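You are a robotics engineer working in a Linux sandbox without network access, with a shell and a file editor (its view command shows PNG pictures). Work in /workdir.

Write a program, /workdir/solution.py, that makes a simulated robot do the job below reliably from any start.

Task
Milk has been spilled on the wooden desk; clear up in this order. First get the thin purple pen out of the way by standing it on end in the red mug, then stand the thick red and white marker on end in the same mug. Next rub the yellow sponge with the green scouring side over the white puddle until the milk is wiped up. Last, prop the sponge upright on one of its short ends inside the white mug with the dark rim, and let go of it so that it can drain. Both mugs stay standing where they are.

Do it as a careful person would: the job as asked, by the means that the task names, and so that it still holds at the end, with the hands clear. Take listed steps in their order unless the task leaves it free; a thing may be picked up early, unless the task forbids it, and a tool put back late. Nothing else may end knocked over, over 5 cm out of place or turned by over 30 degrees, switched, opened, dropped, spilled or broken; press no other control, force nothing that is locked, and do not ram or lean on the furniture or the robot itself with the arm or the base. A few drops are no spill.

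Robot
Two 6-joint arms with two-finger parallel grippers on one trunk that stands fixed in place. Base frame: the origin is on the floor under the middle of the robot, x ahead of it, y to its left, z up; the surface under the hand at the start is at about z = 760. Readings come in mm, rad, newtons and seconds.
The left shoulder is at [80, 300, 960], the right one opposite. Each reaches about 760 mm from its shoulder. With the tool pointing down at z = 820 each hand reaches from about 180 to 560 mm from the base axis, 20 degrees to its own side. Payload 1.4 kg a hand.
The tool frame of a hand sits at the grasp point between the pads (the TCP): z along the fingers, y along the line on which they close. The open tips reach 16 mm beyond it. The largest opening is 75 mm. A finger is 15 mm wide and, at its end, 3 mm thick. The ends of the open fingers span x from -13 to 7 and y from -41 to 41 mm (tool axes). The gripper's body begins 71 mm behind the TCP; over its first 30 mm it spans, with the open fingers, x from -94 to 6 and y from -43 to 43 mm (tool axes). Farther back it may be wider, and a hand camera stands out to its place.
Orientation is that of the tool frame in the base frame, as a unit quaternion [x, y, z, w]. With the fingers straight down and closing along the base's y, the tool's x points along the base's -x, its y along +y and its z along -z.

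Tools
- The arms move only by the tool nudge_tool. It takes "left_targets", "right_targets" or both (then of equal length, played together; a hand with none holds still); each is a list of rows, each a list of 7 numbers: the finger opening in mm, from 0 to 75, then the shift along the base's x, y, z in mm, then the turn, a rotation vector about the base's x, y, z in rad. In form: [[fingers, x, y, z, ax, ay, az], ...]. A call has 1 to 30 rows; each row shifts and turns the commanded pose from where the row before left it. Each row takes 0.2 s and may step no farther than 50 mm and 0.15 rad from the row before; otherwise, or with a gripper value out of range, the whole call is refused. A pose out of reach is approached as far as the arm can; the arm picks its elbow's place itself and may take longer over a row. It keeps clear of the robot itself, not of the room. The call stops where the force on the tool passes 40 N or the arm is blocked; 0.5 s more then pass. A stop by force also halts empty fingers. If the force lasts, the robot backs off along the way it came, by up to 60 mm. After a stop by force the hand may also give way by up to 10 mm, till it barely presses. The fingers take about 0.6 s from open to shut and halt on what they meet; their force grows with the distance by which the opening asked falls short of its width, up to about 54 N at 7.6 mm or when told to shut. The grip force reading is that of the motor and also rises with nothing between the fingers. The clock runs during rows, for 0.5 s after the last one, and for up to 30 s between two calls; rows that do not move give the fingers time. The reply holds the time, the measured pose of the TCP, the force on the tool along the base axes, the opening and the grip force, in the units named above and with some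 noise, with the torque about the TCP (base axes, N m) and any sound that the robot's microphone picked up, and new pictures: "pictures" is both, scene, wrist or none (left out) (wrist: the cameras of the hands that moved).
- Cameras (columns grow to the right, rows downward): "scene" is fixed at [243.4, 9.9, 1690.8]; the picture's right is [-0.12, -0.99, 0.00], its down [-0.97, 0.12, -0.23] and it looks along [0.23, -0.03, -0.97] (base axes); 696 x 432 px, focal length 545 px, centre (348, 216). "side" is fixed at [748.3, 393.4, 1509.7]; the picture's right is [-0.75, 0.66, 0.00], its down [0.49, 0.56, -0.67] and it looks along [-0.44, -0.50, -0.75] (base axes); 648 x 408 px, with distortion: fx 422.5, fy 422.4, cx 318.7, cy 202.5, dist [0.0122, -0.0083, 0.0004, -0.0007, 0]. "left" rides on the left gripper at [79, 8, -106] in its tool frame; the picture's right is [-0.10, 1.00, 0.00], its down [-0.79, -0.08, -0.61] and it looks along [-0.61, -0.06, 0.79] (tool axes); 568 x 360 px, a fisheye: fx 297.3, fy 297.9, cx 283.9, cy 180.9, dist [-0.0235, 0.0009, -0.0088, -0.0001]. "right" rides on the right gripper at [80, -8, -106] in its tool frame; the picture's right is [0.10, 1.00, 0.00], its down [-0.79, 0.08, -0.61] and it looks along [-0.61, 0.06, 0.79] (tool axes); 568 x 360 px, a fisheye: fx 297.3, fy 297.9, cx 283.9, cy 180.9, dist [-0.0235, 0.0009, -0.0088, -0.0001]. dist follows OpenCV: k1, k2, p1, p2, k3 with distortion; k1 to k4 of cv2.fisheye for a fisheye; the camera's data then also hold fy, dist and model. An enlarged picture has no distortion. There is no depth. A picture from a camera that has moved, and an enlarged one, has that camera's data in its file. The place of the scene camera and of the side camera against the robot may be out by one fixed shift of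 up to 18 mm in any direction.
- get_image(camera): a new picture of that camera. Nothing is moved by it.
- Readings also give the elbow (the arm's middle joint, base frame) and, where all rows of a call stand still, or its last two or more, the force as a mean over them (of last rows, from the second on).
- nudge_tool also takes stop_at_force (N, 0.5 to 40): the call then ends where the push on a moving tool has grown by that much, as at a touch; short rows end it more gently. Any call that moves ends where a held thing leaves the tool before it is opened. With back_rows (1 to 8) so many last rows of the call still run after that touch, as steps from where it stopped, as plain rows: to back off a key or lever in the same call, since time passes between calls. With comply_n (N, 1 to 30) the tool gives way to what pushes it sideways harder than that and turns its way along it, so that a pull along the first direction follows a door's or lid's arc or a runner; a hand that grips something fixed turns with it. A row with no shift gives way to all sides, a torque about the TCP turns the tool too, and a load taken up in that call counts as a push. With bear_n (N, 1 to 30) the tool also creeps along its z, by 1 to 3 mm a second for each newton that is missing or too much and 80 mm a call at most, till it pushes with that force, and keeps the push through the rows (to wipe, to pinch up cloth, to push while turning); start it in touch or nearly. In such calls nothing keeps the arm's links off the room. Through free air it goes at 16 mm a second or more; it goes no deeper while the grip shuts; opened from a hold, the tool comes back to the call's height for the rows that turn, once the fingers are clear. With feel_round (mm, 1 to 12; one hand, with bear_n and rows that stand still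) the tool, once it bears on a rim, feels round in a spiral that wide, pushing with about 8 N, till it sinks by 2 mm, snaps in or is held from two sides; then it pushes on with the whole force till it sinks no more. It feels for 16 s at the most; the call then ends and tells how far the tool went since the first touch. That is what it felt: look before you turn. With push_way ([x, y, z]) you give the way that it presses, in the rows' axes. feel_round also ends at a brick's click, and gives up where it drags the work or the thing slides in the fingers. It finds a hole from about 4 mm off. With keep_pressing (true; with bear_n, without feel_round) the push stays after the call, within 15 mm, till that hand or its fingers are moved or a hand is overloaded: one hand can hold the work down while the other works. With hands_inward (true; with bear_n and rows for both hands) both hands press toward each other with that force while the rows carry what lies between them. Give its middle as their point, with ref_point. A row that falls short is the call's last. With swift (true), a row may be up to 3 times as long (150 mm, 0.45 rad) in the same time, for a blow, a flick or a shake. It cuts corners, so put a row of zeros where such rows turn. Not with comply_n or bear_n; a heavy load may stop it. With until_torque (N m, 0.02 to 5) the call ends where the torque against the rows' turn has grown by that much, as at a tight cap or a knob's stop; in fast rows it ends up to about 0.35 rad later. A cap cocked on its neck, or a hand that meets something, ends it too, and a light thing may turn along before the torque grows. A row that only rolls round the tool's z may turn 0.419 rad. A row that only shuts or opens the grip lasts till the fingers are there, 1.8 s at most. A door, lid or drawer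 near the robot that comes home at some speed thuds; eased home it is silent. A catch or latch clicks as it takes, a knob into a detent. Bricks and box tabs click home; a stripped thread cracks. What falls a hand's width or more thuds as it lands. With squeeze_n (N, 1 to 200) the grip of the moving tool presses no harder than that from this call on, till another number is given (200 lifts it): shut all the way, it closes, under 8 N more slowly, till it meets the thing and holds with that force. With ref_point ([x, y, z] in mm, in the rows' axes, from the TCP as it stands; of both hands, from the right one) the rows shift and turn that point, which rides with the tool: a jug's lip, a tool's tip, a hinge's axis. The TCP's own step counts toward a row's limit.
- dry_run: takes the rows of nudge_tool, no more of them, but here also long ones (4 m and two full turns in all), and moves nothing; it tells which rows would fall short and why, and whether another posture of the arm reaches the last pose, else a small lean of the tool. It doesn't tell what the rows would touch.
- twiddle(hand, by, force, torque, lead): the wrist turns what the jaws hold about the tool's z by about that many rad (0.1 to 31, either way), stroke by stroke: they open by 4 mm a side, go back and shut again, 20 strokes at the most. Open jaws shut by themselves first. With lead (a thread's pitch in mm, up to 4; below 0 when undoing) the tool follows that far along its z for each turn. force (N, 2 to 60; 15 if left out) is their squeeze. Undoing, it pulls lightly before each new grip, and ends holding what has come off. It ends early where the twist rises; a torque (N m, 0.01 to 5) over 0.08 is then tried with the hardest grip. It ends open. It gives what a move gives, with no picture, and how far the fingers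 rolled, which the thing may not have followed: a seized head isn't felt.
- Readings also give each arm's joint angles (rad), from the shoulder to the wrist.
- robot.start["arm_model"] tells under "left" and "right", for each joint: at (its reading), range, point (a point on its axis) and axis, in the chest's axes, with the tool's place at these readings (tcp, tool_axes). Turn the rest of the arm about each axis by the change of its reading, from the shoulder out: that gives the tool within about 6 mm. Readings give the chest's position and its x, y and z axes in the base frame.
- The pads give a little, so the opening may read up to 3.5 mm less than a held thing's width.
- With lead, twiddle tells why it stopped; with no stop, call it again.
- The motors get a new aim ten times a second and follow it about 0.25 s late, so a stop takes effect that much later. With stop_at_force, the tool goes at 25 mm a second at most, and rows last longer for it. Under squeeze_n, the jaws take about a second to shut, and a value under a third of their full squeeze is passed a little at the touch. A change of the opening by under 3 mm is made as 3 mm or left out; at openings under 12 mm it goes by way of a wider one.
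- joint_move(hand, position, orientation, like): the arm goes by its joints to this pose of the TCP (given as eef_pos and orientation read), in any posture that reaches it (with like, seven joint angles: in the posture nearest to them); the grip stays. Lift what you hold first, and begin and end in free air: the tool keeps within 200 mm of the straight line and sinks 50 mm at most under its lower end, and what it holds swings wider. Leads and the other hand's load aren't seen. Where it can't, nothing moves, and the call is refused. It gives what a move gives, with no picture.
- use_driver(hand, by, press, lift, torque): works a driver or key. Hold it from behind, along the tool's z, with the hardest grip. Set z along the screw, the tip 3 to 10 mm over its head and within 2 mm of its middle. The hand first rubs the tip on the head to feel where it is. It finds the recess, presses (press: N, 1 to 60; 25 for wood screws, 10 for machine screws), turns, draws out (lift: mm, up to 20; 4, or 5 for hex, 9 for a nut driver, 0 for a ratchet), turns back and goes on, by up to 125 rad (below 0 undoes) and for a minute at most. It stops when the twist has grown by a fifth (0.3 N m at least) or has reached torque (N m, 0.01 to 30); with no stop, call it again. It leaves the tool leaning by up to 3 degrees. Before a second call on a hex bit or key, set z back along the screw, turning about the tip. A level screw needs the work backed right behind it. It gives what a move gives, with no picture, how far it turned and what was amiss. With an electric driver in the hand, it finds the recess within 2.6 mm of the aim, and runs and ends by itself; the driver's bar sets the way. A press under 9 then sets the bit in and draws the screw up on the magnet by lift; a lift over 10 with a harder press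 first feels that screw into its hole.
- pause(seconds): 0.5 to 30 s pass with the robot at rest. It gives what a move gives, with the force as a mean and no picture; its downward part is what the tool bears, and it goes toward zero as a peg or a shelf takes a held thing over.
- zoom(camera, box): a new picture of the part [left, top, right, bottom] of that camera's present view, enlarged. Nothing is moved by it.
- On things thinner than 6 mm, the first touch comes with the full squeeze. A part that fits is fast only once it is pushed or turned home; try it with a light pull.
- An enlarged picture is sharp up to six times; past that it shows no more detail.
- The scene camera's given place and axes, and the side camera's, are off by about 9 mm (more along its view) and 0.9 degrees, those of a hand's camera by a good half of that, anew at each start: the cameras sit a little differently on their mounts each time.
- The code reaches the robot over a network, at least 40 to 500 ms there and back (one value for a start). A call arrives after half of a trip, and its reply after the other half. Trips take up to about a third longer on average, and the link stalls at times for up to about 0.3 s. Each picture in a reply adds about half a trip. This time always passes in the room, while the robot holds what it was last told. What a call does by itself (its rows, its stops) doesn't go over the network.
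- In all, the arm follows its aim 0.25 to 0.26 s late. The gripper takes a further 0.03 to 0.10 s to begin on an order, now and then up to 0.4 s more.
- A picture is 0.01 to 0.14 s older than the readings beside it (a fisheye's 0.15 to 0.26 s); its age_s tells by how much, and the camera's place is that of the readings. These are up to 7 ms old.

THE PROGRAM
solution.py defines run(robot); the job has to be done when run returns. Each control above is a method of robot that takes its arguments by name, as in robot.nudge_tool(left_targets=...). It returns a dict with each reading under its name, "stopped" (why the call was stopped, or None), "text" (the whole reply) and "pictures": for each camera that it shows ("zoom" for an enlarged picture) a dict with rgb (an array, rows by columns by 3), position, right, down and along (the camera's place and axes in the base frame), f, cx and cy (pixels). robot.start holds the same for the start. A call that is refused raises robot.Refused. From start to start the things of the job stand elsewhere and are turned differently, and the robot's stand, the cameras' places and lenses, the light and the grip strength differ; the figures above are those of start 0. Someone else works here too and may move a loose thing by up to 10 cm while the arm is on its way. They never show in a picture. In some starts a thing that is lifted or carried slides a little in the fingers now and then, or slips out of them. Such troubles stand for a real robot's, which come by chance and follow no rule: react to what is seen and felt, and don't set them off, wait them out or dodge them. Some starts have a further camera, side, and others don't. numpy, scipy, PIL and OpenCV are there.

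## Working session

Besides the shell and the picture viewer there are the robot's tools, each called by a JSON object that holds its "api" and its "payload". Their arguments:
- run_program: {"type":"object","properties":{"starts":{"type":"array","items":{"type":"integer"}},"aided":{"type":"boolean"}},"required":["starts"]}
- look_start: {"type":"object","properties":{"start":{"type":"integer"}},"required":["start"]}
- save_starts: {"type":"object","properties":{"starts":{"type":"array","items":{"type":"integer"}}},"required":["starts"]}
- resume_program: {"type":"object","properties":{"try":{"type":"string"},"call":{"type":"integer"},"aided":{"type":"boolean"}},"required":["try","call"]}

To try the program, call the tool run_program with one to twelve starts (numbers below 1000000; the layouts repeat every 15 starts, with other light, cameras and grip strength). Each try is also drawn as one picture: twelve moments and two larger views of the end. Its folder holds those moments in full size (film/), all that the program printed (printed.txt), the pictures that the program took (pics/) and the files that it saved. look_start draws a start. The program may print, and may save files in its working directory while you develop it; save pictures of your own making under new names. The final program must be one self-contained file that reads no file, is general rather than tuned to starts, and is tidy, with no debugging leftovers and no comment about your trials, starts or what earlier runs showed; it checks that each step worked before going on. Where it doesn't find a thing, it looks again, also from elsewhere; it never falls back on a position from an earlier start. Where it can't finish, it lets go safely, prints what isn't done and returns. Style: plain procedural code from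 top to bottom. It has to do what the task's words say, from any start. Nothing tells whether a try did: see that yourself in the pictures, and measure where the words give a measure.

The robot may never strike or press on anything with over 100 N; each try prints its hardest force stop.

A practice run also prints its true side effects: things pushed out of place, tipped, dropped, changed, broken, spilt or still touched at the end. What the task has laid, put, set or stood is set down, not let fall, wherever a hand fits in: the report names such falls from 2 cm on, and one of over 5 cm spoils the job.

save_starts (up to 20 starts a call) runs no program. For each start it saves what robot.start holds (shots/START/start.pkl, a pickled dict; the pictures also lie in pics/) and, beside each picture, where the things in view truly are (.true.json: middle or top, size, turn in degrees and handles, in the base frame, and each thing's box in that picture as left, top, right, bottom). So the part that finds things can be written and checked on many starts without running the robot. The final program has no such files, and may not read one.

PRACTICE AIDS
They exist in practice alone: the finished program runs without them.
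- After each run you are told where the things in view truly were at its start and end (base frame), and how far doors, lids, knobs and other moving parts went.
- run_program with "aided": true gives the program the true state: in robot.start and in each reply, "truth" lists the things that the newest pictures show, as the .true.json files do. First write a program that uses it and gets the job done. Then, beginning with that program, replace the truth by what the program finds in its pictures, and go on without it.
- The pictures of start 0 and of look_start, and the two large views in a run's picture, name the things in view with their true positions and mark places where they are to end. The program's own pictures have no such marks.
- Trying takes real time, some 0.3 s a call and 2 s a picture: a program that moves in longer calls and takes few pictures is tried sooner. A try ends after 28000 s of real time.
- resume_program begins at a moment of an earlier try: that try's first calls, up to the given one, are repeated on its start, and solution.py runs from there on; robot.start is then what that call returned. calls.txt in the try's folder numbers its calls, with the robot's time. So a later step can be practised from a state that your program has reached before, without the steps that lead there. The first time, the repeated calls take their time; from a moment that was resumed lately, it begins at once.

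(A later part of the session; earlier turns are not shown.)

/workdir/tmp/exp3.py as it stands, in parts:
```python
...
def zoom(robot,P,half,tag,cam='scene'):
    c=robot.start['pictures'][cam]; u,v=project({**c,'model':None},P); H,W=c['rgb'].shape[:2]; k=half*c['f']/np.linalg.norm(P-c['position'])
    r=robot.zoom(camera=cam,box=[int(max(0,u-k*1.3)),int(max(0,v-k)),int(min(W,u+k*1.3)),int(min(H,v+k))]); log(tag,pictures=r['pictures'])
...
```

```bash
cd /workdir; cat src/g_look.py src/h_job.py src/z_dev.py; cat tmp/v.py tmp/p.py
```

```text
# ---------------------------------------------------------------- looking

CAMERA_SHIFT = {}  # each hand camera's offset from its given place
SEEN_IN_MUG = {}   # what the hand's camera saw standing after it was let go: its pose from the mug's middle


def arm_bodies():
    bodies = []
    for hand in SIDE:
        links, pose = arm_chain(hand, np.delete(NOW[hand + "_joint angles"], 2))
        bodies += [np.vstack([box(a - 45, a + 45), box(b - 45, b + 45)]) for a, b in zip(links, links[1:])]
        bodies += [placed(pose, piece + 12 * np.sign(piece - piece.mean(0))) for piece in hand_pieces(75)]
    return bodies


def fixed_picture(robot, camera, centre, span):
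    """An enlarged picture, from a fixed camera, of the desk around a place."""
    view = robot.start["pictures"][camera]
    size = view["rgb"].shape[1::-1]
    reach = np.array([*span, 30])
    pixels = project(view, box(centre - reach, centre + reach))
    low = np.clip(pixels.min(0), 0, np.subtract(size, 60))
    high = np.clip(pixels.max(0), low + 60, size)
    reply = robot.zoom(camera=camera, box=[int(value) for value in (*low, *high)])
    return prepare(reply["pictures"]["zoom"], arm_bodies())


def hand_picture(robot, hand):
    NOW.update(robot.get_image(camera=hand))
    picture, pose = NOW["pictures"][hand], tool(hand)
    picture = {**picture, "position": picture["position"] + pose[1] @ CAMERA_SHIFT[hand]}
    pieces = finger_pieces(NOW[hand + "_opening"]) + [box((-94, -43, -80), (6, 43, -64))]
    return prepare(picture, [placed(pose, piece) for piece in pieces])


def desk_views(robot):
    """Pictures of the desk, first from the fixed cameras, then from the hands; each with its height doubt."""
    for camera in ("scene", "side"):
        if camera in robot.start["pictures"]:
            yield fixed_picture(robot, camera, np.array([510.0, 0, DESK + 30]), (200, 450)), 1
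    for hand, side in SIDE.items():
        for y in (300, 80):
            travel(robot, hand, (np.array([500.0, y * side, DESK + 240]), attitude(0, -0.5)))
            yield hand_picture(robot, hand), 8
        park(robot, hand)


def bodies_on_desk():
    return [body for name, pose in THINGS.items() for body in body_of(name, pose)]


def look_into_mug(robot, mug_name):
    """Takes a close look at a mug for its handle and for what stands in it."""
    picture = fixed_picture(robot, "scene", THINGS[mug_name][0], (85, 85))
    mug, quality = locate(picture, mug_name, THINGS[mug_name][0], (30, 30), 1, THINGS[mug_name])
    THINGS[mug_name] = mug = with_handle(picture, mug_name, mug if quality > 0.4 else THINGS[mug_name])
    for name in HOME:
        if HOME[name] == mug_name and name not in THINGS:
            pose, shown = standing_sponge(picture, mug) if name == "sponge" else standing_rod(picture, name, mug)
            if shown > (0.45 if name == "sponge" else 0.8):
                STANDING[name] = pose
            elif name in SEEN_IN_MUG:
                STANDING[name] = moved(SEEN_IN_MUG[name], mug[0])


def survey(robot):
    """Parks the hands and finds everything anew; what one camera doesn't show is sought with the next."""
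    for hand in SIDE:
        park(robot, hand)
    SPOTS.update({kind: points - SPOTS["origin"] for kind, points in SPOTS.items()})
    fits, looked_into = {}, set()
    THINGS.clear()
    STANDING.clear()
    for count, (picture, doubt) in enumerate(desk_views(robot)):
        for name in PARTS:
            if name not in THINGS and name not in STANDING:
                fits[name] = locate(picture, name, np.array([510, 0, DESK + HEIGHT[name]]), (200, 450), doubt)
                if fits[name][1] > (0.42 if name in MUGS else 0.7):
                    THINGS[name] = fits[name][0]
        if count == 0:
            SPOTS["tall"] = tall_spots(picture)
        for mug_name in set(MUGS) & set(THINGS) - looked_into:
            look_into_mug(robot, mug_name)
            looked_into.add(mug_name)
        for name in HOME:
            if name not in STANDING and fits[name][1] > 0.5:
                THINGS[name] = fits[name][0]
        if not len(SPOTS["puddle"]):
            puddle = puddle_in(picture, (500, 0), (220, 420), bodies_on_desk())
            if puddle is not None:
                SPOTS["puddle"] = SPOTS["milk"] = puddle
        if len(THINGS) + len(STANDING) == len(PARTS) and len(SPOTS["puddle"]):
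            break
    for hand in SIDE:
        park(robot, hand)
    places = [np.r_[pose[0][:2], DESK] for pose in THINGS.values()]
    SPOTS["desk"] = np.vstack([SPOTS["desk"], SPOTS["puddle"][::50], *places])
    for name in set(MUGS) & set(THINGS):
        SPOTS["tall"] = SPOTS["tall"][np.linalg.norm((SPOTS["tall"] - THINGS[name][0])[:, :2], axis=1) > 75]


def look_at_milk(robot):
    picture = fixed_picture(robot, "scene", SPOTS["puddle"].mean(0), (110, 110))
    SPOTS["milk"] = milk_left(picture, SPOTS["puddle"], bodies_on_desk())


def track(picture, name, span, leeway):
    """Finds a thing anew in a hand's picture. Tells whether it was "unseen", "there" or has "moved".

    A shift within the leeway is taken for the cameras' disagreement, and all known places follow it.
    """
    expected = THINGS[name]
    pose, quality = locate(picture, name, expected[0], (span, span), 8, expected)
    if quality < 0.45:
        return "unseen"
    shift = pose[0] - expected[0]
    there = np.linalg.norm(shift[:2]) < leeway
    for table in (THINGS, STANDING):
        for other in table:
            if there or name in (other, HOME.get(other) if table is STANDING else None):
                table[other] = moved(table[other], shift)
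    if there:
        SPOTS.update({kind: points + shift for kind, points in SPOTS.items()})
    if name not in MUGS:
        THINGS[name] = pose
    return "there" if there else "moved"


def look_at_load(robot, hand):
    """Checks that the hand still holds its load and sees how it now sits in the fingers; gives the picture."""
    picture, pose = hand_picture(robot, hand), tool(hand)
    name, hold = HELD[hand]
    if not holds(hand):
        raise Setback(f"the {name} is not in the fingers")
    starts = [compose((slide * hold[1][:, 0], rot(pitch * Y)), hold)
              for pitch, slide in ((0, 0), (-0.2, 0), (0.2, 0), (-0.45, 0), (0.45, 0), (0, -12), (0, 12))]
    fits = [refine(picture, name, compose(pose, start), compose(pose, start), [6, 1, 6, 0.02, 0.15, 0.02], pose[1])
            for start in starts]
    scores = [quality - (0.08 if index else 0) for index, (_, quality) in enumerate(fits)]
    if max(scores) > 0.35:
        hold = compose(invert(pose), fits[np.argmax(scores)][0])
        HELD[hand] = name, hold
    hiding = shadow(picture, body_of(name, compose(pose, hold)), 3)
    return {**picture, "hidden": np.maximum(picture["hidden"], hiding)}


# ---------------------------------------------------------------- the steps of the job

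def pick_up(robot, name, hand, style):
    """Comes down on a lying thing in stages, looking at each, takes it and lifts it."""
    soft = name == "sponge"
    FAILED.append((name, hand, style[0]))
    travel(robot, hand, moved(grip_on(name, THINGS[name], style), 110 * Z), OPEN[name])
    found = track(hand_picture(robot, hand), name, 70, 45)
    for height in (65, 36, 34, 34, 34) if soft else (55, 20, 18):
        if found != "there":
            raise Setback(f"the {name} is {found}")
        miss = tool(hand)[1].T @ ((grip_on(name, THINGS[name], style)[0] - tool(hand)[0]) * [1, 1, 0])
        if height in (34, 18) and abs(miss[1]) < (2 if soft else 4) and np.linalg.norm(miss) < 6:
            break
        steer(robot, hand, moved(grip_on(name, THINGS[name], style), height * Z))
        found = track(hand_picture(robot, hand), name, 30, 22)
    if found != "there":
        raise Setback(f"the {name} is {found}")
    grip = grip_on(name, THINGS[name], style)
    if room(hand_balls(hand, grip, OPEN[name]), obstacles(name)) < -2:
        raise Setback(f"there is no room for the hand at the {name}")
    steer(robot, hand, moved(grip, 0 * Z if soft else 6 * Z), step=12)
    if not soft:
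        touch_down(robot, hand)
    elif track(hand_picture(robot, hand), name, 30, 8) != "there" or tool(hand)[0][2] > grip[0][2] + 12:
        raise Setback("the fingers have not come down beside the sponge")
    set_fingers(robot, hand, (47 if style[3] < 25 else 39) if soft else 0)
    if not holds(hand):
        raise Setback(f"the fingers have missed the {name}")
    HELD[hand] = name, hold_for(name, style)
    del THINGS[name]
    rise(robot, hand, 110)
    look_at_load(robot, hand)
    FAILED.pop()


def lay_down(robot, hand):
    """Lays the held thing on a free spot of the desk and lifts the hand off it."""
    name = HELD[hand][0]
    travel(robot, hand, moved(best_rest(hand, *HELD[hand]), 85 * Z))
    look_at_load(robot, hand)
    steer(robot, hand, moved(best_rest(hand, *HELD[hand]), 10 * Z))
    touch_down(robot, hand)
    let_go(robot, hand, OPEN[name])


def let_go(robot, hand, opening):
    set_fingers(robot, hand, opening)
    HELD.pop(hand, None)
    glide(robot, hand, moved(AIM[hand], 70 * Z), 18)


def plan_placing(hand):
    name, hold = HELD[hand]
    danger, placing = best_placing(hand, name, hold)
    if danger > 2 or release_height(hand, name, hold, placing) > MUG_FLOOR + 25 - HEIGHT[HOME[name]]:
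        raise Setback(f"the {name} can't be stood up from this grip")
    return placing


def come_to_mug(robot, hand):
    """Brings the held thing upright to just over its mug's opening; gives the placing."""
    name = HELD[hand][0]
    mug_name = HOME[name]
    for _ in range(4):
        first = plan_placing(hand)
        travel(robot, hand, lookout_pose(*HELD[hand], first))
        found = track(look_at_load(robot, hand), mug_name, 130, 45)
        if found == "unseen":
            raise Setback(f"the {mug_name} is unseen")
        placing = plan_placing(hand)
        if np.cos(placing[0] - first[0]) < 0.85:
            placing = first
        for stage, height in enumerate((48, 12, 10, 10, 10, 10)):
            foot = foot_of(*HELD[hand])[0]
            goal = pose_at_mug(*HELD[hand], placing, height)
            miss = np.linalg.norm((placed(goal, foot) - placed(tool(hand), foot))[:2])
            if found == "moved":
                break
            if stage > 1 and miss < (2 if name == "sponge" else 4) or stage == 5 and miss < 6:
                return placing
            steer(robot, hand, goal, 20, foot)
            found = track(look_at_load(robot, hand), mug_name, 110, 25)
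        if stage > 1:
            glide(robot, hand, moved(AIM[hand], 40 * placing[1]))
    raise Setback(f"the {name} doesn't come to lie over the {mug_name}")


def stand_in_mug(robot, hand):
    """Lowers the held thing into its mug, lets go of it there and looks whether it stands."""
    name = HELD[hand][0]
    mug_name = HOME[name]
    placing = come_to_mug(robot, hand)
    for last in (False, True):
        foot = foot_of(*HELD[hand])[0]
        target = THINGS[mug_name][0][2] + (release_height(hand, *HELD[hand], placing) if last else -18)
        glide(robot, hand, moved(AIM[hand], (target - placed(tool(hand), foot)[2]) * placing[1]), 12, foot)
        blocked = placed(tool(hand), foot)[2] > target + 14
        found = track(look_at_load(robot, hand), mug_name, 30, 18)
        off = np.linalg.norm((placed(tool(hand), foot_of(*HELD[hand])[0]) - THINGS[mug_name][0])[:2])
        if blocked or found == "moved" or off > 38:
            raise Setback(f"the {name} has not gone into the {mug_name}")
    let_go(robot, hand, OPEN[name])
    picture = hand_picture(robot, hand)
    track(picture, mug_name, 30, 25)
    mug = THINGS[mug_name]
    pose, shown = standing_sponge(picture, mug) if name == "sponge" else standing_rod(picture, name, mug)
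    STANDING[name] = pose
    if shown > 0.45:
        SEEN_IN_MUG[name] = moved(pose, -mug[0])


def wipe(robot, hand):
    """Sets the held sponge on the milk and rubs it round in loops, as wide as the neighbours allow."""
    name, hold = HELD[hand]
    centre, fixed = SPOTS["milk"].mean(0), obstacles()
    yaw = best_stroke(hand, name, hold)[1]
    middle = resting_pose(name, hold, centre, yaw)
    travel(robot, hand, moved(middle, 85 * Z))
    look_at_load(robot, hand)
    steer(robot, hand, moved(middle, 8 * Z))
    touch_down(robot, hand)
    pressed = np.r_[middle[0][:2], AIM[hand][0][2] - 6], middle[1]
    path = [AIM[hand], pressed, pressed, pressed]
    angles = np.arange(0, 8 * np.pi, np.pi / 8)
    for angle, widest in zip(angles, np.interp(angles, [0, 2 * np.pi, 7 * np.pi, 8 * np.pi], [12, 40, 44, 0])):
        for radius in np.linspace(widest, 0, 12):
            pose = moved(middle, radius * heading(angle))
            if slack(hand, pose) > 0.05 and room(hand_balls(hand, pose, OPENING[hand], (name, hold)), fixed) > 12:
                break
        path += line_path(path[-1], moved(pressed, radius * heading(angle)), 25)[1:]
    follow(robot, hand, path + [pressed])
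    rise(robot, hand, 100)
    look_at_load(robot, hand)


def attempt(robot, name):
    """One try at the next thing to do with this thing."""
    wiping = name == "sponge" and len(SPOTS["milk"]) > 0
    danger, hand, style = best_grip(name, by_end=not wiping)
    if wiping or danger > 0.9:
        other = best_grip(name, by_end=False)
        if min(danger, other[0]) > 1.3:
            raise Setback(f"there is no way to take the {name}")
        if wiping or other[0] < danger:
            pick_up(robot, name, *other[1:])
            if wiping:
                wipe(robot, other[1])
            return lay_down(robot, other[1])
    pick_up(robot, name, hand, style)
    stand_in_mug(robot, hand)


def recover(robot):
    """After a setback: lifts the hands out of harm's way and lays down what they still hold."""
    for hand in SIDE:
        for _ in range(3):
            try:
                if hand in HELD and holds(hand):
                    lowest = balls_of(HELD[hand][0], compose(tool(hand), HELD[hand][1]))[:, 2].min()
                    glide(robot, hand, moved(AIM[hand], max(DESK + 130 - lowest, 0) * Z))
                    lay_down(robot, hand)
                HELD.pop(hand, None)
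                park(robot, hand)
                break
            except Setback as setback:
                print("Setback:", setback)


def get_ready(robot):
    """Parks the hands and finds where their cameras sit."""
    NOW.update(robot.start)
    SPOTS.update({kind: np.zeros((0, 3)) for kind in ("tall", "puddle", "milk", "desk")}, origin=np.zeros(3))
    for hand in SIDE:
        AIM[hand], OPENING[hand] = tool(hand), 75
    for hand in SIDE:
        park(robot, hand)
        NOW.update(robot.get_image(camera=hand))
        pictures = [robot.start["pictures"][hand], NOW["pictures"][hand]]
        CAMERA_SHIFT[hand] = camera_shift(pictures, tool(hand), NOW[hand + "_opening"])


def left_to_do():
    """The steps that are not done, in their order, each with the thing that it needs."""
    steps = [("stand the pen in the red mug", "pen", "pen" in STANDING),
             ("stand the marker in the red mug", "marker", "marker" in STANDING),
             ("wipe up the milk", "sponge", len(SPOTS["puddle"]) and not len(SPOTS["milk"])),
             ("stand the sponge in the white mug", "sponge", "sponge" in STANDING)]
    return [(words, name) for words, name, done in steps if not done]


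def run(robot):
    get_ready(robot)
    tries = []
    for _ in range(24):
        try:
            survey(robot)
            if tries and tries[-1] == "wipe up the milk":
                look_at_milk(robot)
            steps = left_to_do()
            if not steps or tries.count(steps[0][0]) >= 6:
                break
            words, name = steps[0]
            tries.append(words)
            if name not in THINGS or HOME[name] not in THINGS or words == "wipe up the milk" and not len(SPOTS["milk"]):
                print("Not all that is needed can be found.")
                break
            attempt(robot, name)
        except Setback as setback:
            print("Setback:", setback)
            recover(robot)
    for words, _ in left_to_do():
        print("Not done:", words)


# ---------------------------------------------------------------- development log
import pickle, sys, time
np.set_printoptions(precision=1, suppress=True, linewidth=200)
LOG, MOVES = [], []
_run, _prepare, _locate, _look_at_load, _best_grip, _best_placing, _rod, _sponge, _handle, _milk, _survey = (
    run, prepare, locate, look_at_load, best_grip, best_placing, standing_rod, standing_sponge, with_handle, milk_left, survey)
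def _where(depth=2):
    f, names = sys._getframe(depth), []
    while f and f.f_code.co_name != 'run':
        if f.f_code.co_name not in ('follow', 'call', 'attempt', '<lambda>'): names.append(f.f_code.co_name)
        f = f.f_back
    return '/'.join(names[::-1])
def prepare(picture, hiding=()):
    LOG.append({'picture': {**picture, 'rgb': cv2.imencode('.png', picture['rgb'])[1]}, 'hiding': list(hiding), 'fits': [], 'where': _where(),
                'now': {k: v for k, v in NOW.items() if k not in ('pictures', 'text', 'arm_model')}, 'held': dict(HELD), 'things': dict(THINGS), 'standing': dict(STANDING), 'spots': dict(SPOTS)})
    return _prepare(picture, hiding)
def _note(kind, name, pose, q):
    LOG[-1]['fits'].append((kind, name, pose, q)); print(f'      [{len(LOG)-1}] {kind} {name} q={q:.2f}', pose[0], 'x', pose[1][:, 0].round(2).tolist())
def locate(picture, name, *a):
    r = _locate(picture, name, *a); _note('locate', name, *r); return r
def standing_rod(picture, name, mug):
    r = _rod(picture, name, mug); _note('standing', name, *r); return r
def standing_sponge(picture, mug):
    r = _sponge(picture, mug); _note('standing', 'sponge', *r); return r
def with_handle(picture, name, pose):
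    r = _handle(picture, name, pose); LOG[-1]['handle'] = r; print('      handle', name, round(np.degrees(bearing(r[1][:, 0])))); return r
def milk_left(picture, puddle, covering):
    r = _milk(picture, puddle, covering); LOG[-1]['milk'] = r; print('      milk left', len(r) * 2.25); return r
def look_at_load(robot, hand):
    r = _look_at_load(robot, hand); name, hold = HELD[hand]; pose = compose(tool(hand), hold)
    q = refine({**r, 'hidden': _prepare({**r}, LOG[-1]['hiding'])['hidden']}, name, pose, pose, [.1, .1, .1, .001, .001, .001])[1]
    LOG[-1]['fits'].append(('held', name, pose, q)); foot, way = foot_of(name, hold)
    print(f'      [{len(LOG)-1}] held {name} q={q:.2f}', hold[0], 'foot', foot, 'pitch', round(np.degrees(np.arctan2(-way[0], way[2])), 1)); return r
def best_grip(name, by_end):
    t = time.process_time(); r = _best_grip(name, by_end)
    print('PLAN', name, 'end' if by_end else 'middle', round(r[0], 2), r[1], np.degrees(r[2][:3]), r[2][3:], 'cpu', round(time.process_time() - t, 1)); return r
def best_placing(hand, name, hold):
    r = _best_placing(hand, name, hold)
    if hand in HELD: print('SIDE', name, round(r[0], 2), r[1] and (round(np.degrees(r[1][0])), r[1][1].round(2).tolist(), r[1][2], 'release', release_height(hand, name, hold, r[1]) + HEIGHT[HOME[name]] - 7))
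    return r
def survey(robot):
    _survey(robot); print('SURVEY', NOW['time'], 'lying', list(THINGS), 'standing', list(STANDING), 'puddle', len(SPOTS['puddle']) * 4, SPOTS['puddle'].mean(0) if len(SPOTS['puddle']) else None)
class _Robot:
    def __init__(self, robot): self.robot, self.start, self.Refused, self.count = robot, robot.start, robot.Refused, 0
    def __getattr__(self, name):
        def call(**k):
            r = getattr(self.robot, name)(**k); self.count += 1
            for h in SIDE:
                if h + '_targets' in k:
                    rows = np.array(k[h + '_targets']); path = sys._getframe(1).f_locals.get('path'); aim = path[-1]
                    t = np.array(r[h + '_eef_pos']), Rotation.from_quat(r[h + '_orientation']).as_matrix()
                    MOVES.append((h, path, r[h + '_joint angles'], t, _where(), dict(HELD)))
                    print(f"{self.count} t={r['time']} {h[0]} {_where()} n={len(rows)}", t[0], 'lag', t[0] - aim[0], np.degrees(rotvec(t[1] @ aim[1].T)), 'F', r[h + '_contact_force'], 'o', r[h + '_opening'], r[h + '_grip_force'], r['stopped'] or '', [l for l in r['text'].split('\n') if 'sound' in l.lower() or 'short' in l.lower()] or '')
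            if r.get('truth'): print('         truth', [(t['name'], t['centre'], t.get('tilt')) for t in r['truth'] if t['name'] in ('pen', 'marker pen', 'sponge', 'mug', 'enamel mug')])
            return r
        return call
def run(robot):
    try: _run(_Robot(robot))
    finally: pickle.dump((LOG, MOVES), open('log.pkl', 'wb')); print('END', NOW['time'], CAMERA_SHIFT)
# v.py RUN cols H [idx] [crop]
from lib import *
def load_log(run): return pickle.load(open(glob.glob(f'/workdir/runs/{run}*/log.pkl')[0],'rb'))
def pic_of(e): return prepare({**e['picture'],'rgb':cv2.imdecode(e['picture']['rgb'],1)},e['hiding'])
if __name__=='__main__':
    L,M=load_log(sys.argv[1]); cols,H=int(sys.argv[2]),int(sys.argv[3])
    idx=eval('list(np.r_['+sys.argv[4]+'])') if len(sys.argv)>4 and sys.argv[4] else range(len(L)); ims=[]
    plain=len(sys.argv)>5 and 'p' in sys.argv[5]; crop=len(sys.argv)>5 and 'c' in sys.argv[5]
    for i in idx:
        if i>=len(L): continue
        e=L[i]; p=pic_of(e); k=2 if H>330 or crop else 1
        im=draw(p,[] if plain else [(n,pose) for kind,n,pose,q in e['fits'] if q>.3],k)
        if not plain:
            pts=([handle_points(e['handle'])] if 'handle' in e else [])+([e['milk'][::6]] if 'milk' in e else [])+([tall_spots(p)] if e['where'].endswith('desk_views/fixed_picture') else [])
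            for P in pts:
                for q in (project(p,P) if len(P) else []): cv2.circle(im,tuple((q*k).astype(int).tolist()),k,(255,0,255),-1)
        if crop and p.get('model'): im=im[40:560,308:828]
        s=H/im.shape[0]; im=cv2.resize(im,None,fx=s,fy=s,interpolation=cv2.INTER_AREA)[:H,:int(H*(1 if crop else 1.62))]
        ims.append(label(im,f"{i} {e['where'].split('/')[-3:][0]} "+' '.join(f'{q:.2f}' for *_,q in e['fits'])))
    sheet(ims,cols)
import sys,re,glob
# p.py RUN from to [t]
L=open(glob.glob(f'/workdir/runs/{sys.argv[1]}*/printed.txt')[0]).read().split('\n'); a,b=int(sys.argv[2]),int(sys.argv[3]); n=0; last={}
for l in L:
    m=re.match(r'(\d+) t=',l)
    if m: n=int(m[1])
    if 'truth' in l:
        T={k:(c,t) for k,c,t in eval(l.split('truth')[1])}; ch={k:v for k,v in T.items() if last.get(k)!=v}; last.update(T)
        if ch and a<=n<=b: print('     TRUE',' '.join(f'{k} {[int(x) for x in v[0]]} {v[1] or ""}' for k,v in ch.items()))
        continue
    if a<=n<=b:
        if 'locate' in l and re.search(r'q=0\.[0-3]',l) and len(sys.argv)<5: continue
        l=re.sub(r'F \[(.*?), (.*?), (.*?)\]',r'Fz \3',l); l=re.sub(r' +',' ',l); l=l.replace('survey/survey','survey').replace('stand_in_mug/come_to_mug','come').replace('steer/glide','steer'); l=re.sub(r' x \[.*?\]$','',l) if 'locate' in l else l
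        print(l)
```

```bash
cd /workdir; python tmp/p.py 008 235 277; ls runs/008_start0 runs/008_start0/film; cat tmp/lib.py | head -60
```

```text
236 t=307.4 r pick_up/travel n=14 [445.5 28.5 894.6] lag [ 1.8 -4.9 2.8] [-0.3 0.1 -0.2] Fz -0.6 o 75.1 0.0 
 [99] locate sponge q=0.95 [457.2 36.8 771.6]
238 t=309.2 r pick_up/steer n=4 [425.4 34.4 849.7] lag [6. 1.7 9.8] [ 0.3 -0.5 -0.5] Fz 1.2 o 75.1 0.1 
 [100] locate sponge q=0.97 [459.3 39.7 770.8]
240 t=310.8 r pick_up/steer n=3 [421.3 30.9 813.9] lag [ 4. 2. 10.8] [ 0.2 -0.5 -0.8] Fz 1.0 o 75.1 0.0 
 [101] locate sponge q=0.96 [460.9 41.6 770.5]
242 t=312.7 r pick_up/steer n=5 [423.7 32.5 775.4] lag [3. 1.9 9.7] [ 0.2 -0.6 -0.6] Fz 2.7 o 75.1 0.1 
 [102] locate sponge q=0.84 [464.2 42.2 770.6]
244 t=315.1 r pick_up/set_fingers n=1 [424.3 31.7 775.3] lag [3.6 1.1 9.6] [ 0.1 -0.7 -0.5] Fz 1.7 o 47.0 5.3 stopped in row 1 (right hand): the held thing left the tool; the commanded pose is now the measured one 
     TRUE sponge [458, 41, 776] 
Setback: the right hand was stopped: stopped in row 1 (right hand): the held thing left the tool; the commanded pose is now the measured one
245 t=316.7 r recover/park/rise/glide n=5 [422.6 30.3 870.4] lag [-1.7 -1.4 -9.6] [-0.9 0.8 0.1] Fz -2.7 o 47.0 4.7 
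     TRUE sponge [457, 39, 868] 
246 t=320.2 r recover/park/travel n=14 [ 292.9 -350. 955.6] lag [ 2.9 0. -4.4] [-0.4 -0.1 -0. ] Fz 1.8 o 74.8 0.1 
     TRUE sponge [450, 30, 776] 
 [103] locate sponge q=0.95 [472.3 30. 775.7]
 [103] locate red mug q=0.64 [561.8 131.2 855.2]
 [103] locate white mug q=0.55 [ 541.3 -230. 840.2]
 [104] locate white mug q=0.51 [ 540.6 -230. 840.6]
 handle white mug 44
 [105] locate red mug q=0.69 [560.9 129.8 856.7]
 handle red mug 12
 [105] standing pen q=0.91 [540.2 131.9 829.9] x [-0.26, -0.21, 0.94]
 [105] standing marker q=1.00 [565.8 116.2 833.2] x [0.13, -0.26, 0.96]
SURVEY 320.2 lying ['sponge', 'red mug', 'white mug'] standing ['pen', 'marker'] puddle 4988 [489.1 -72.1 760. ]
PLAN sponge end 0.07 right [11.3 34.4 0. ] (14, 5) cpu 0.1
250 t=326.5 r pick_up/travel n=14 [431.4 24.9 897.6] lag [-4.6 2.2 5.8] [0. 0.2 0.3] Fz 0.4 o 74.8 0.1 
 [106] locate sponge q=0.95 [450.2 25.6 771.3]
252 t=328.2 r pick_up/steer n=4 [419.4 15.5 845.1] lag [0.6 0.8 8.5] [ 0.4 -0.2 -0.9] Fz 0.9 o 74.8 0.1 
 [107] locate sponge q=0.97 [452.1 28.7 770.2]
254 t=329.8 r pick_up/steer n=3 [417.9 20.5 811.3] lag [2.6 1.4 7.5] [ 0.4 -0.4 -0.5] Fz 1.8 o 74.8 0.1 
 [108] locate sponge q=0.97 [453.3 30.6 770.5]
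256 t=331.5 r pick_up/steer n=4 [417.5 22.4 775.4] lag [3. 1.9 6.4] [ 0.5 -0.3 -0.3] Fz 2.9 o 74.8 0.0 
 [109] locate sponge q=0.86 [455.8 32. 770.4]
258 t=334.0 r pick_up/set_fingers n=1 [417.5 22.1 775.1] lag [3. 1.6 6.1] [ 0.4 -0.4 -0.3] Fz 2.5 o 47.5 5.7 
     TRUE sponge [451, 29, 776] 
259 t=335.6 r pick_up/rise/glide n=5 [413.5 17.5 858. ] lag [ -1. -3. -12.] [-1. 0.9 -0.2] Fz -1.5 o 47.5 4.7 
     TRUE sponge [446, 26, 856] 
 [110] held sponge q=0.70 [-28.2 -0.1 26.8] foot [-65. 0.1 56. ] pitch 51.6
SIDE sponge 0.06 (-102, [0.0, 0.0, 1.0], array([0., 0., 0.]), 'release', np.float64(5.0))
261 t=341.2 r come/travel n=23 [ 513.7 -281.2 974. ] lag [ 0.4 -0.9 1. ] [-0.7 -0.6 0.3] Fz 1.0 o 47.5 5.2 
     TRUE sponge [512, -282, 938] 
 [111] held sponge q=0.79 [-24.3 2.2 33.8] foot [-57.6 0.7 66.9] pitch 45.2
 [111] locate white mug q=0.88 [ 517.1 -215.5 850.2]
SIDE sponge 0.04 (-102, [0.0, 0.0, 1.0], array([0., 0., 0.]), 'release', np.float64(5.0))
263 t=343.2 r come/steer n=5 [ 511.2 -221.6 979.5] lag [ 0.1 -2.1 -5.8] [ 0.4 0.7 -0. ] Fz 0.3 o 47.5 5.2 
     TRUE sponge [510, -228, 944] 
 [112] held sponge q=0.82 [-25.2 2.9 34.9] foot [-58.5 1.2 67.9] pitch 45.3
 [112] locate white mug q=0.64 [ 517.5 -213.2 850.9]
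265 t=344.8 r come/steer n=3 [ 512.2 -217.6 961. ] lag [-0.4 0.3 3. ] [ 0.2 -0.3 -0. ] Fz 1.1 o 47.5 5.6 
     TRUE sponge [512, -224, 926] 
 [113] held sponge q=0.82 [-25.4 3.3 34.7] foot [-58.8 1.6 67.6] pitch 45.4
 [113] locate white mug q=0.76 [ 517.4 -213. 851.7]
267 t=346.8 r stand_in_mug/glide n=5 [ 512.9 -217.9 927.6] lag [ 0.3 -0. 7.7] [ 0.1 -0.5 0. ] Fz 2.0 o 47.5 5.2 
     TRUE sponge [513, -224, 893] 
 [114] held sponge q=0.82 [-25.4 3.5 35.1] foot [-58.8 1.8 68.2] pitch 45.3
 [114] locate white mug q=0.80 [ 517.4 -213.6 849.4]
269 t=348.9 r stand_in_mug/glide n=6 [ 514.6 -218.5 868.2] lag [ 2. -0.6 6.9] [ 0. -0.9 0. ] Fz 2.2 o 47.5 4.6 
     TRUE sponge [515, -222, 834] 
 [115] held sponge q=0.80 [-23. 3.2 32.2] foot [-56.4 1.8 65.2] pitch 45.3
 [115] locate white mug q=0.92 [ 518.2 -215.3 845.1]
271 t=350.3 r stand_in_mug/let_go/set_fingers n=1 [ 514.8 -218.5 867.3] lag [ 2.2 -0.6 6. ] [-0. -0.9 -0. ] Fz 1.7 o 75.1 0.2 
     TRUE sponge [519, -221, 811] 
272 t=351.9 r stand_in_mug/let_go/glide n=5 [ 511. -218. 920.9] lag [ -1.6 -0.1 -10.4] [0.4 1.4 0. ] Fz -2.0 o 75.1 0.1 
     TRUE sponge [518, -222, 856] 
 [116] locate white mug q=0.77 [ 517.9 -214.4 847.9]
 [116] standing sponge q=0.89 [ 518.1 -215.1 854. ] x [-0.0, 0.05, -1.0]
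274 t=356.1 r survey/park/travel n=16 [ 292.2 -349. 962.2] lag [2.2 1. 2.2] [ 0.4 -0.7 -0.1] Fz 1.1 o 75.1 0.1 
     TRUE sponge [-62, -455, 32] 
 [117] locate red mug q=0.60 [561.6 131.3 855.2]
 [117] locate white mug q=0.54 [ 541.2 -230. 840.2]
 [118] locate white mug q=0.52 [ 539.4 -228.6 840.8]
 handle white mug 44
 [118] standing sponge q=0.00 [ 541. -227.2 814.9] x [-0.03, -0.03, -1.0]
 [119] locate red mug q=0.67 [560.9 129.8 856.7]
 handle red mug 12
 [119] standing pen q=0.91 [540.2 131.9 829.9] x [-0.26, -0.21, 0.94]
 [119] standing marker q=1.00 [565.8 116.2 833.2] x [0.13, -0.26, 0.96]
SURVEY 356.1 lying ['red mug', 'white mug'] standing ['sponge', 'pen', 'marker'] puddle 4988 [489.1 -72.1 760. ]
END 356.1 {'left': array([ 0. , -1.1, -0. ]), 'right': array([-3.1, -3.7, 10.8])}

runs/008_start0:
calls.txt
film
film.png
log.pkl
pics
printed.txt
solution.py

runs/008_start0/film:
00_0s.png
01_23s.png
02_41s.png
03_63s.png
04_82s.png
05_109s.png
06_128s.png
07_164s.png
08_193s.png
09_243s.png
10_287s.png
11_359s.png
import glob,pickle,json,sys,os
_src=''.join(open(f).read() for f in sorted(glob.glob('/workdir/src/[a-y]_*.py')))
exec(compile(_src,'solution','exec'))
np.set_printoptions(precision=1,suppress=True,linewidth=170)
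def tool_of(r,h): return np.array(r[h+'_eef_pos'],float),Rotation.from_quat(r[h+'_orientation']).as_matrix()
def draw(pic,items,k=1,gamma=.75):
    im=cv2.resize(pic['rgb'][:,:,::-1],None,fx=k,fy=k,interpolation=cv2.INTER_CUBIC); im=(255*(im/255.)**gamma).astype(np.uint8)
    for name,pose in items:
        for tint,c in (PARTS[name] if isinstance(name,str) else name):
            uv=project(pic,outline(pic,placed(pose,c),5)[0])
            for q in uv: cv2.circle(im,tuple(np.round(((q+.5)*k-.5)*8).astype(int).tolist()),6,(0,255,255) if tint in('pale','light') else (255,255,0),-1,cv2.LINE_AA,3)
    return im
def sheet(ims,cols,out='/workdir/tmp/m.png',H=None):
    H=H or max(i.shape[0] for i in ims)
    ims=[i if i.shape[0]==H else cv2.resize(i,None,fx=H/i.shape[0],fy=H/i.shape[0],interpolation=cv2.INTER_AREA)[:H] for i in ims]
    W=max(i.shape[1] for i in ims); ims=[np.pad(i,((0,H-i.shape[0]),(0,W-i.shape[1]),(0,0))) for i in ims]
    while len(ims)%cols: ims.append(np.zeros_like(ims[0]))
    cv2.imwrite(out,np.vstack([np.hstack(ims[i:i+cols]) for i in range(0,len(ims),cols)]))
def label(im,t):
    im=im.copy(); cv2.putText(im,t,(4,im.shape[0]-6),0,.55,(0,0,0),3); cv2.putText(im,t,(4,im.shape[0]-6),0,.55,(0,255,0),1); return im
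NAMES={'pen':'pen','marker':'marker pen','sponge':'sponge','red mug':'mug','white mug':'enamel mug'}
def truths(s):
    seen={}
    for c in ('scene','left','right','side'):
        try: t=json.load(open(f'/workdir/shots/{s}/pics/000_{c}.true.json'))
        except Exception: continue
        for th in t['things']: seen.setdefault(th['name'],th)
    return {n:true_pose(n,seen[m]) for n,m in NAMES.items() if m in seen}
def true_pose(n,th):
    c=np.array(th['centre'],float)
    if n=='sponge':
        k=np.array(th['corners'],float); a,b=k[0]-k[1]+k[3]-k[2],k[1]-k[2]+k[0]-k[3]
        yaw=bearing(a if np.linalg.norm(a)>np.linalg.norm(b) else b)
    else: yaw=np.radians(th['yaw'])
    if 'mug' in n:
        if 'handles' in th: yaw=bearing(np.array(th['handles'][0])-c)
        c=c-(th['size'][0]-th['size'][1])/2*heading(yaw)
    c[2]=DESK+HEIGHT[n]
    return c,rot(yaw*Z)
```

```bash
cd /workdir; python tmp/v.py 008 3 400 '105:114' ; echo done
```

```text
done
```

```bash
cd /workdir; python tmp/v.py 008 3 400 '109:117' ; echo done
```

```text
done
```

View /workdir/tmp/m.png

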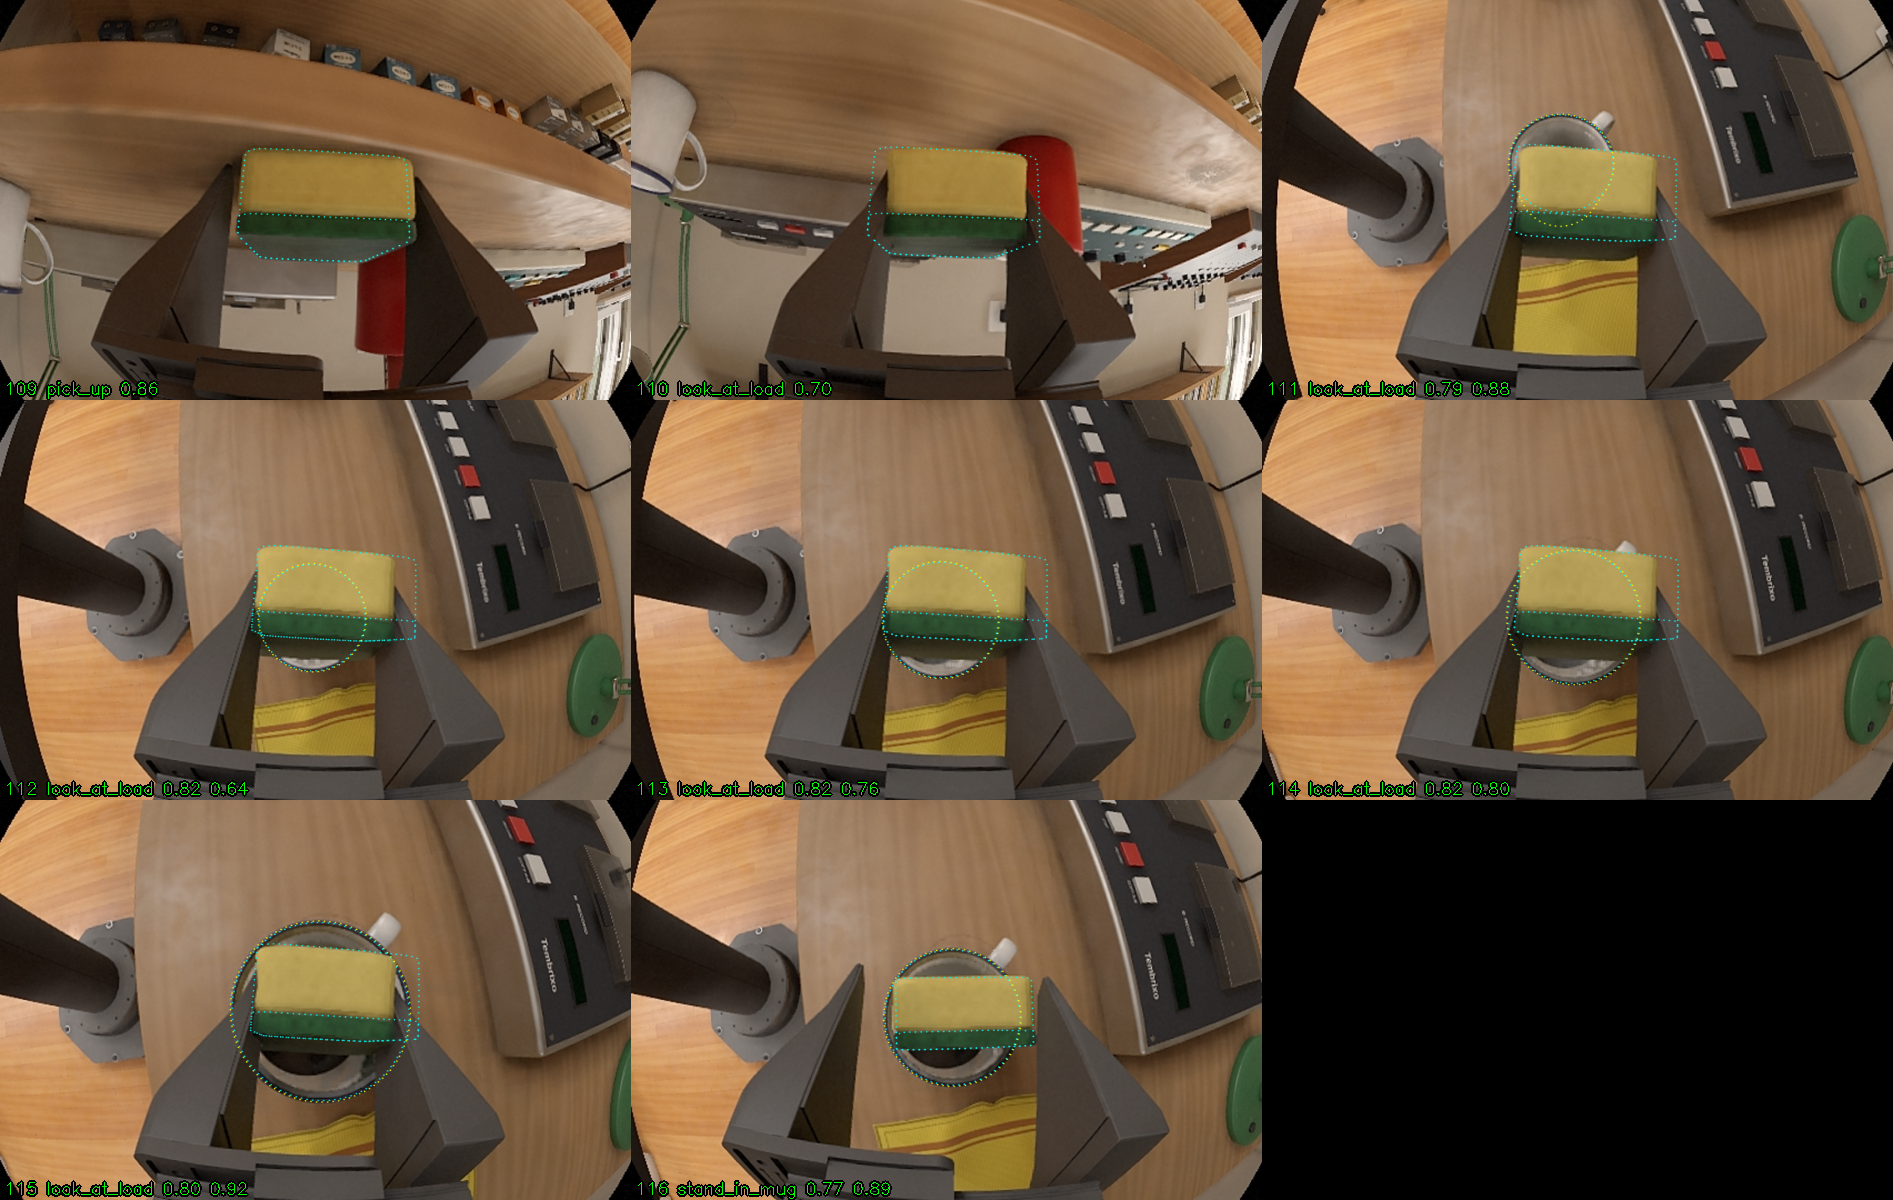

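```bash
cd /workdir; sed -n 265,277p runs/008_start0/calls.txt | cut -c1-220; cat > solution.py <<'EOF'
import numpy as np, cv2
def run(robot):
    ims=[]
    def snap(tag, r):
        t=[(t['name'],t['centre'],t.get('size'),t.get('tilt')) for t in r.get('truth',[]) if t['name']=='sponge']
        print(tag, r.get('time'), r.get('right_eef_pos'), r.get('right_opening'), r.get('right_grip_force'), r.get('stopped'), t)
        z=robot.zoom(camera='side', box=[80,60,260,220])['pictures']['zoom']['rgb']
        w=robot.get_image(camera='right')['pictures']['right']['rgb']
        cv2.imwrite(f'{tag}_z.png', z[:,:,::-1]); cv2.imwrite(f'{tag}_w.png', w[:,:,::-1])
    s=robot.get_image(camera='side'); cv2.imwrite('side.png', s['pictures']['side']['rgb'][:,:,::-1])
    p=s['pictures']['side']; o=np.array([515,-220,850])-p['position']; print(p['cx']+p['f']*(o@p['right'])/(o@p['along']), p['cy']+p['f']*(o@p['down'])/(o@p['along']))
    u,v=p['cx']+p['f']*(o@p['right'])/(o@p['along']), p['cy']+p['f']*(o@p['down'])/(o@p['along'])
    B=[int(max(u-60,0)),int(max(v-60,0)),int(u+60),int(v+50)]
    def snap(tag, r):
        t=[(t['name'],t['centre'],t.get('size'),t.get('tilt')) for t in r.get('truth',[]) if t['name']=='sponge']
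        print(tag, r.get('time'), r.get('right_eef_pos'), r.get('right_opening'), r.get('right_grip_force'), r.get('stopped'), t)
        z=robot.zoom(camera='side', box=B)['pictures']['zoom']['rgb']
        w=robot.get_image(camera='right')['pictures']['right']['rgb']
        cv2.imwrite(f'{tag}_z.png', z[:,:,::-1]); cv2.imwrite(f'{tag}_w.png', w[:,:,::-1])
    snap('0', s)
    snap('1', robot.nudge_tool(right_targets=[[75,0,0,0,0,0,0]], squeeze_n=25))
    snap('2', robot.nudge_tool(right_targets=[[75,0,0,17.5,0,0,0]]*2+[[75,0,0,0,0,0,0]]))
    snap('3', robot.nudge_tool(right_targets=[[75,0,0,17.5,0,0,0]]*1+[[75,0,0,0,0,0,0]]))
    snap('4', robot.nudge_tool(right_targets=[[75,0,0,17.5,0,0,0]]*1+[[75,0,0,0,0,0,0]]))
    snap('5', robot.nudge_tool(right_targets=[[75,0,0,17.5,0,0,0]]*2+[[75,0,0,0,0,0,0]]))
EOF
```

```text
265 344.8 s nudge_tool
266 344.9 s get_image
267 346.8 s nudge_tool
268 346.8 s get_image
269 348.9 s nudge_tool
270 349.0 s get_image
271 350.3 s nudge_tool
272 351.9 s nudge_tool
273 352.0 s get_image
274 356.1 s nudge_tool
275 356.2 s zoom
276 358.1 s zoom
277 358.5 s zoom
```

{"api": "resume_program", "payload": {"try": "008_start0", "call": 270, "aided": true}}

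```text
start 0: the program ran to its end; ended at 357 s after 18 calls; force stops 0; side effects: sponge is still touched; picture: runs/009_start0/film.png
truly, at the start (base frame, mm): pen middle [545.0, 30.0, 765.0], turned 0.0 degrees; mug middle [579.0, 118.0, 807.0], turned 12.0 degrees; marker pen middle [448.0, 143.0, 769.0], turned -116.0 degrees; sponge middle [603.0, -89.0, 776.0]; enamel mug middle [529.0, -210.0, 800.0], turned 41.0 degrees; dust cloth middle [537.0, -396.0, 761.0], its own corners [[433.0, -496.0, 761.0], [631.0, -500.0, 762.0], [635.0, -302.0, 762.0], [441.0, -297.0, 762.0]], 100% lying open; step six button middle [613.0, 316.0, 800.0], slid to -0.0 (shut 0.0, open 3.0); step seven button middle [613.0, 280.0, 800.0], slid to -0.0 (shut 0.0, open 3.0); step five button middle [613.0, 352.0, 800.0], slid to -0.0 (shut 0.0, open 3.0); step eight button middle [613.0, 244.0, 800.0], slid to -0.0 (shut 0.0, open 3.0); step four button middle [613.0, 388.0, 800.0], slid to -0.0 (shut 0.0, open 3.0); step three button middle [613.0, 424.0, 800.0], slid to -0.0 (shut 0.0, open 3.0); step two button middle [613.0, 460.0, 800.0], slid to -0.0 (shut 0.0, open 3.0); tap tempo button middle [669.0, 370.0, 808.0], slid to -0.0 (shut 0.0, open 3.0); pattern clear button middle [669.0, 420.0, 808.0], slid to -0.0 (shut 0.0, open 3.0); drum machine middle [675.0, 370.0, 790.0], turned -90.0 degrees
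truly, at the end (base frame, mm): pen middle [519.0, 126.0, 827.0], turned -10.0 degrees; mug middle [553.0, 133.0, 807.0], turned 13.0 degrees; marker pen middle [532.0, 117.0, 829.0], turned -162.0 degrees; sponge middle [538.0, -232.0, 885.0]; enamel mug middle [529.0, -210.0, 800.0], turned 41.0 degrees; cassette copy button middle [715.0, -137.0, 824.0], slid to -0.0 (shut 0.0, open 3.0); dust cloth middle [537.0, -396.0, 761.0], its own corners [[433.0, -496.0, 761.0], [631.0, -500.0, 762.0], [635.0, -302.0, 762.0], [441.0, -297.0, 762.0]], 100% lying open; cassette record button middle [715.0, -99.0, 824.0], slid to -0.0 (shut 0.0, open 3.0); cassette stop button middle [715.0, -61.0, 824.0], slid to -0.0 (shut 0.0, open 3.0); cassette play button middle [715.0, -23.0, 824.0], slid to -0.0 (shut 0.0, open 3.0); cassette rewind button middle [715.0, 15.0, 824.0], slid to -0.0 (shut 0.0, open 3.0); right cassette lid middle [837.0, -175.0, 837.0], turned to -0.0 degrees (shut 0.0, open 100.0); cassette deck middle [795.0, -80.0, 793.0], turned -90.0 degrees; step five button middle [613.0, 352.0, 800.0], slid to -0.0 (shut 0.0, open 3.0); step six button middle [613.0, 316.0, 800.0], slid to -0.0 (shut 0.0, open 3.0); step four button middle [613.0, 388.0, 800.0], slid to -0.0 (shut 0.0, open 3.0)
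truly, parts that move: step six button slides from 0 (shut) to 3 (open) mm: -0 at the start, -0 to -0 on the way, -0 at the end; step seven button slides from 0 (shut) to 3 (open) mm: -0 at the start, -0 to -0 on the way, -0 at the end; step five button slides from 0 (shut) to 3 (open) mm: -0 at the start, -0 to -0 on the way, -0 at the end; step eight button slides from 0 (shut) to 3 (open) mm: -0 at the start, -0 to -0 on the way, -0 at the end; step four button slides from 0 (shut) to 3 (open) mm: -0 at the start, -0 to -0 on the way, -0 at the end; step three button slides from 0 (shut) to 3 (open) mm: -0 at the start, -0 to -0 on the way, -0 at the end; step two button slides from 0 (shut) to 3 (open) mm: -0 at the start, -0 to -0 on the way, -0 at the end; tap tempo button slides from 0 (shut) to 3 (open) mm: -0 at the start, -0 to -0 on the way, -0 at the end
211.80697657910179 193.37090597155517
0 None None None None None [('sponge', [515.0, -222.0, 834.0], None, None)]
1 350.6 [514.5, -218.5, 867.3] 75.1 0.1 None [('sponge', [520.0, -222.0, 811.0], None, None)]
2 352.1 [510.0, -217.7, 885.2] 75.1 0.1 None [('sponge', [518.0, -221.0, 820.0], None, None)]
3 353.5 [511.2, -217.8, 904.1] 75.1 0.0 None [('sponge', [519.0, -221.0, 839.0], None, None)]
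4 354.8 [511.2, -217.8, 920.2] 75.1 0.0 None [('sponge', [519.0, -221.0, 856.0], None, None)]
5 356.3 [513.0, -218.8, 957.1] 75.1 0.0 None [('sponge', [538.0, -232.0, 885.0], None, None)]
```

```bash
cd /workdir; python - <<'EOF'
import cv2,numpy as np
R='runs/009_start0/'
ims=[]
for k in '012345':
    z=cv2.imread(R+k+'_z.png'); w=cv2.imread(R+k+'_w.png')
    z=cv2.resize(z,(436,400),interpolation=cv2.INTER_AREA); w=cv2.resize(w[100:300,180:400],(440,400),interpolation=cv2.INTER_CUBIC)
    ims.append(np.hstack([z,w]))
im=np.vstack([np.hstack(ims[i:i+2]) for i in (0,2,4)])
cv2.imwrite('tmp/m.png',(255*(im/255.)**.75).astype(np.uint8))
EOF
```

```text
(no output)
```

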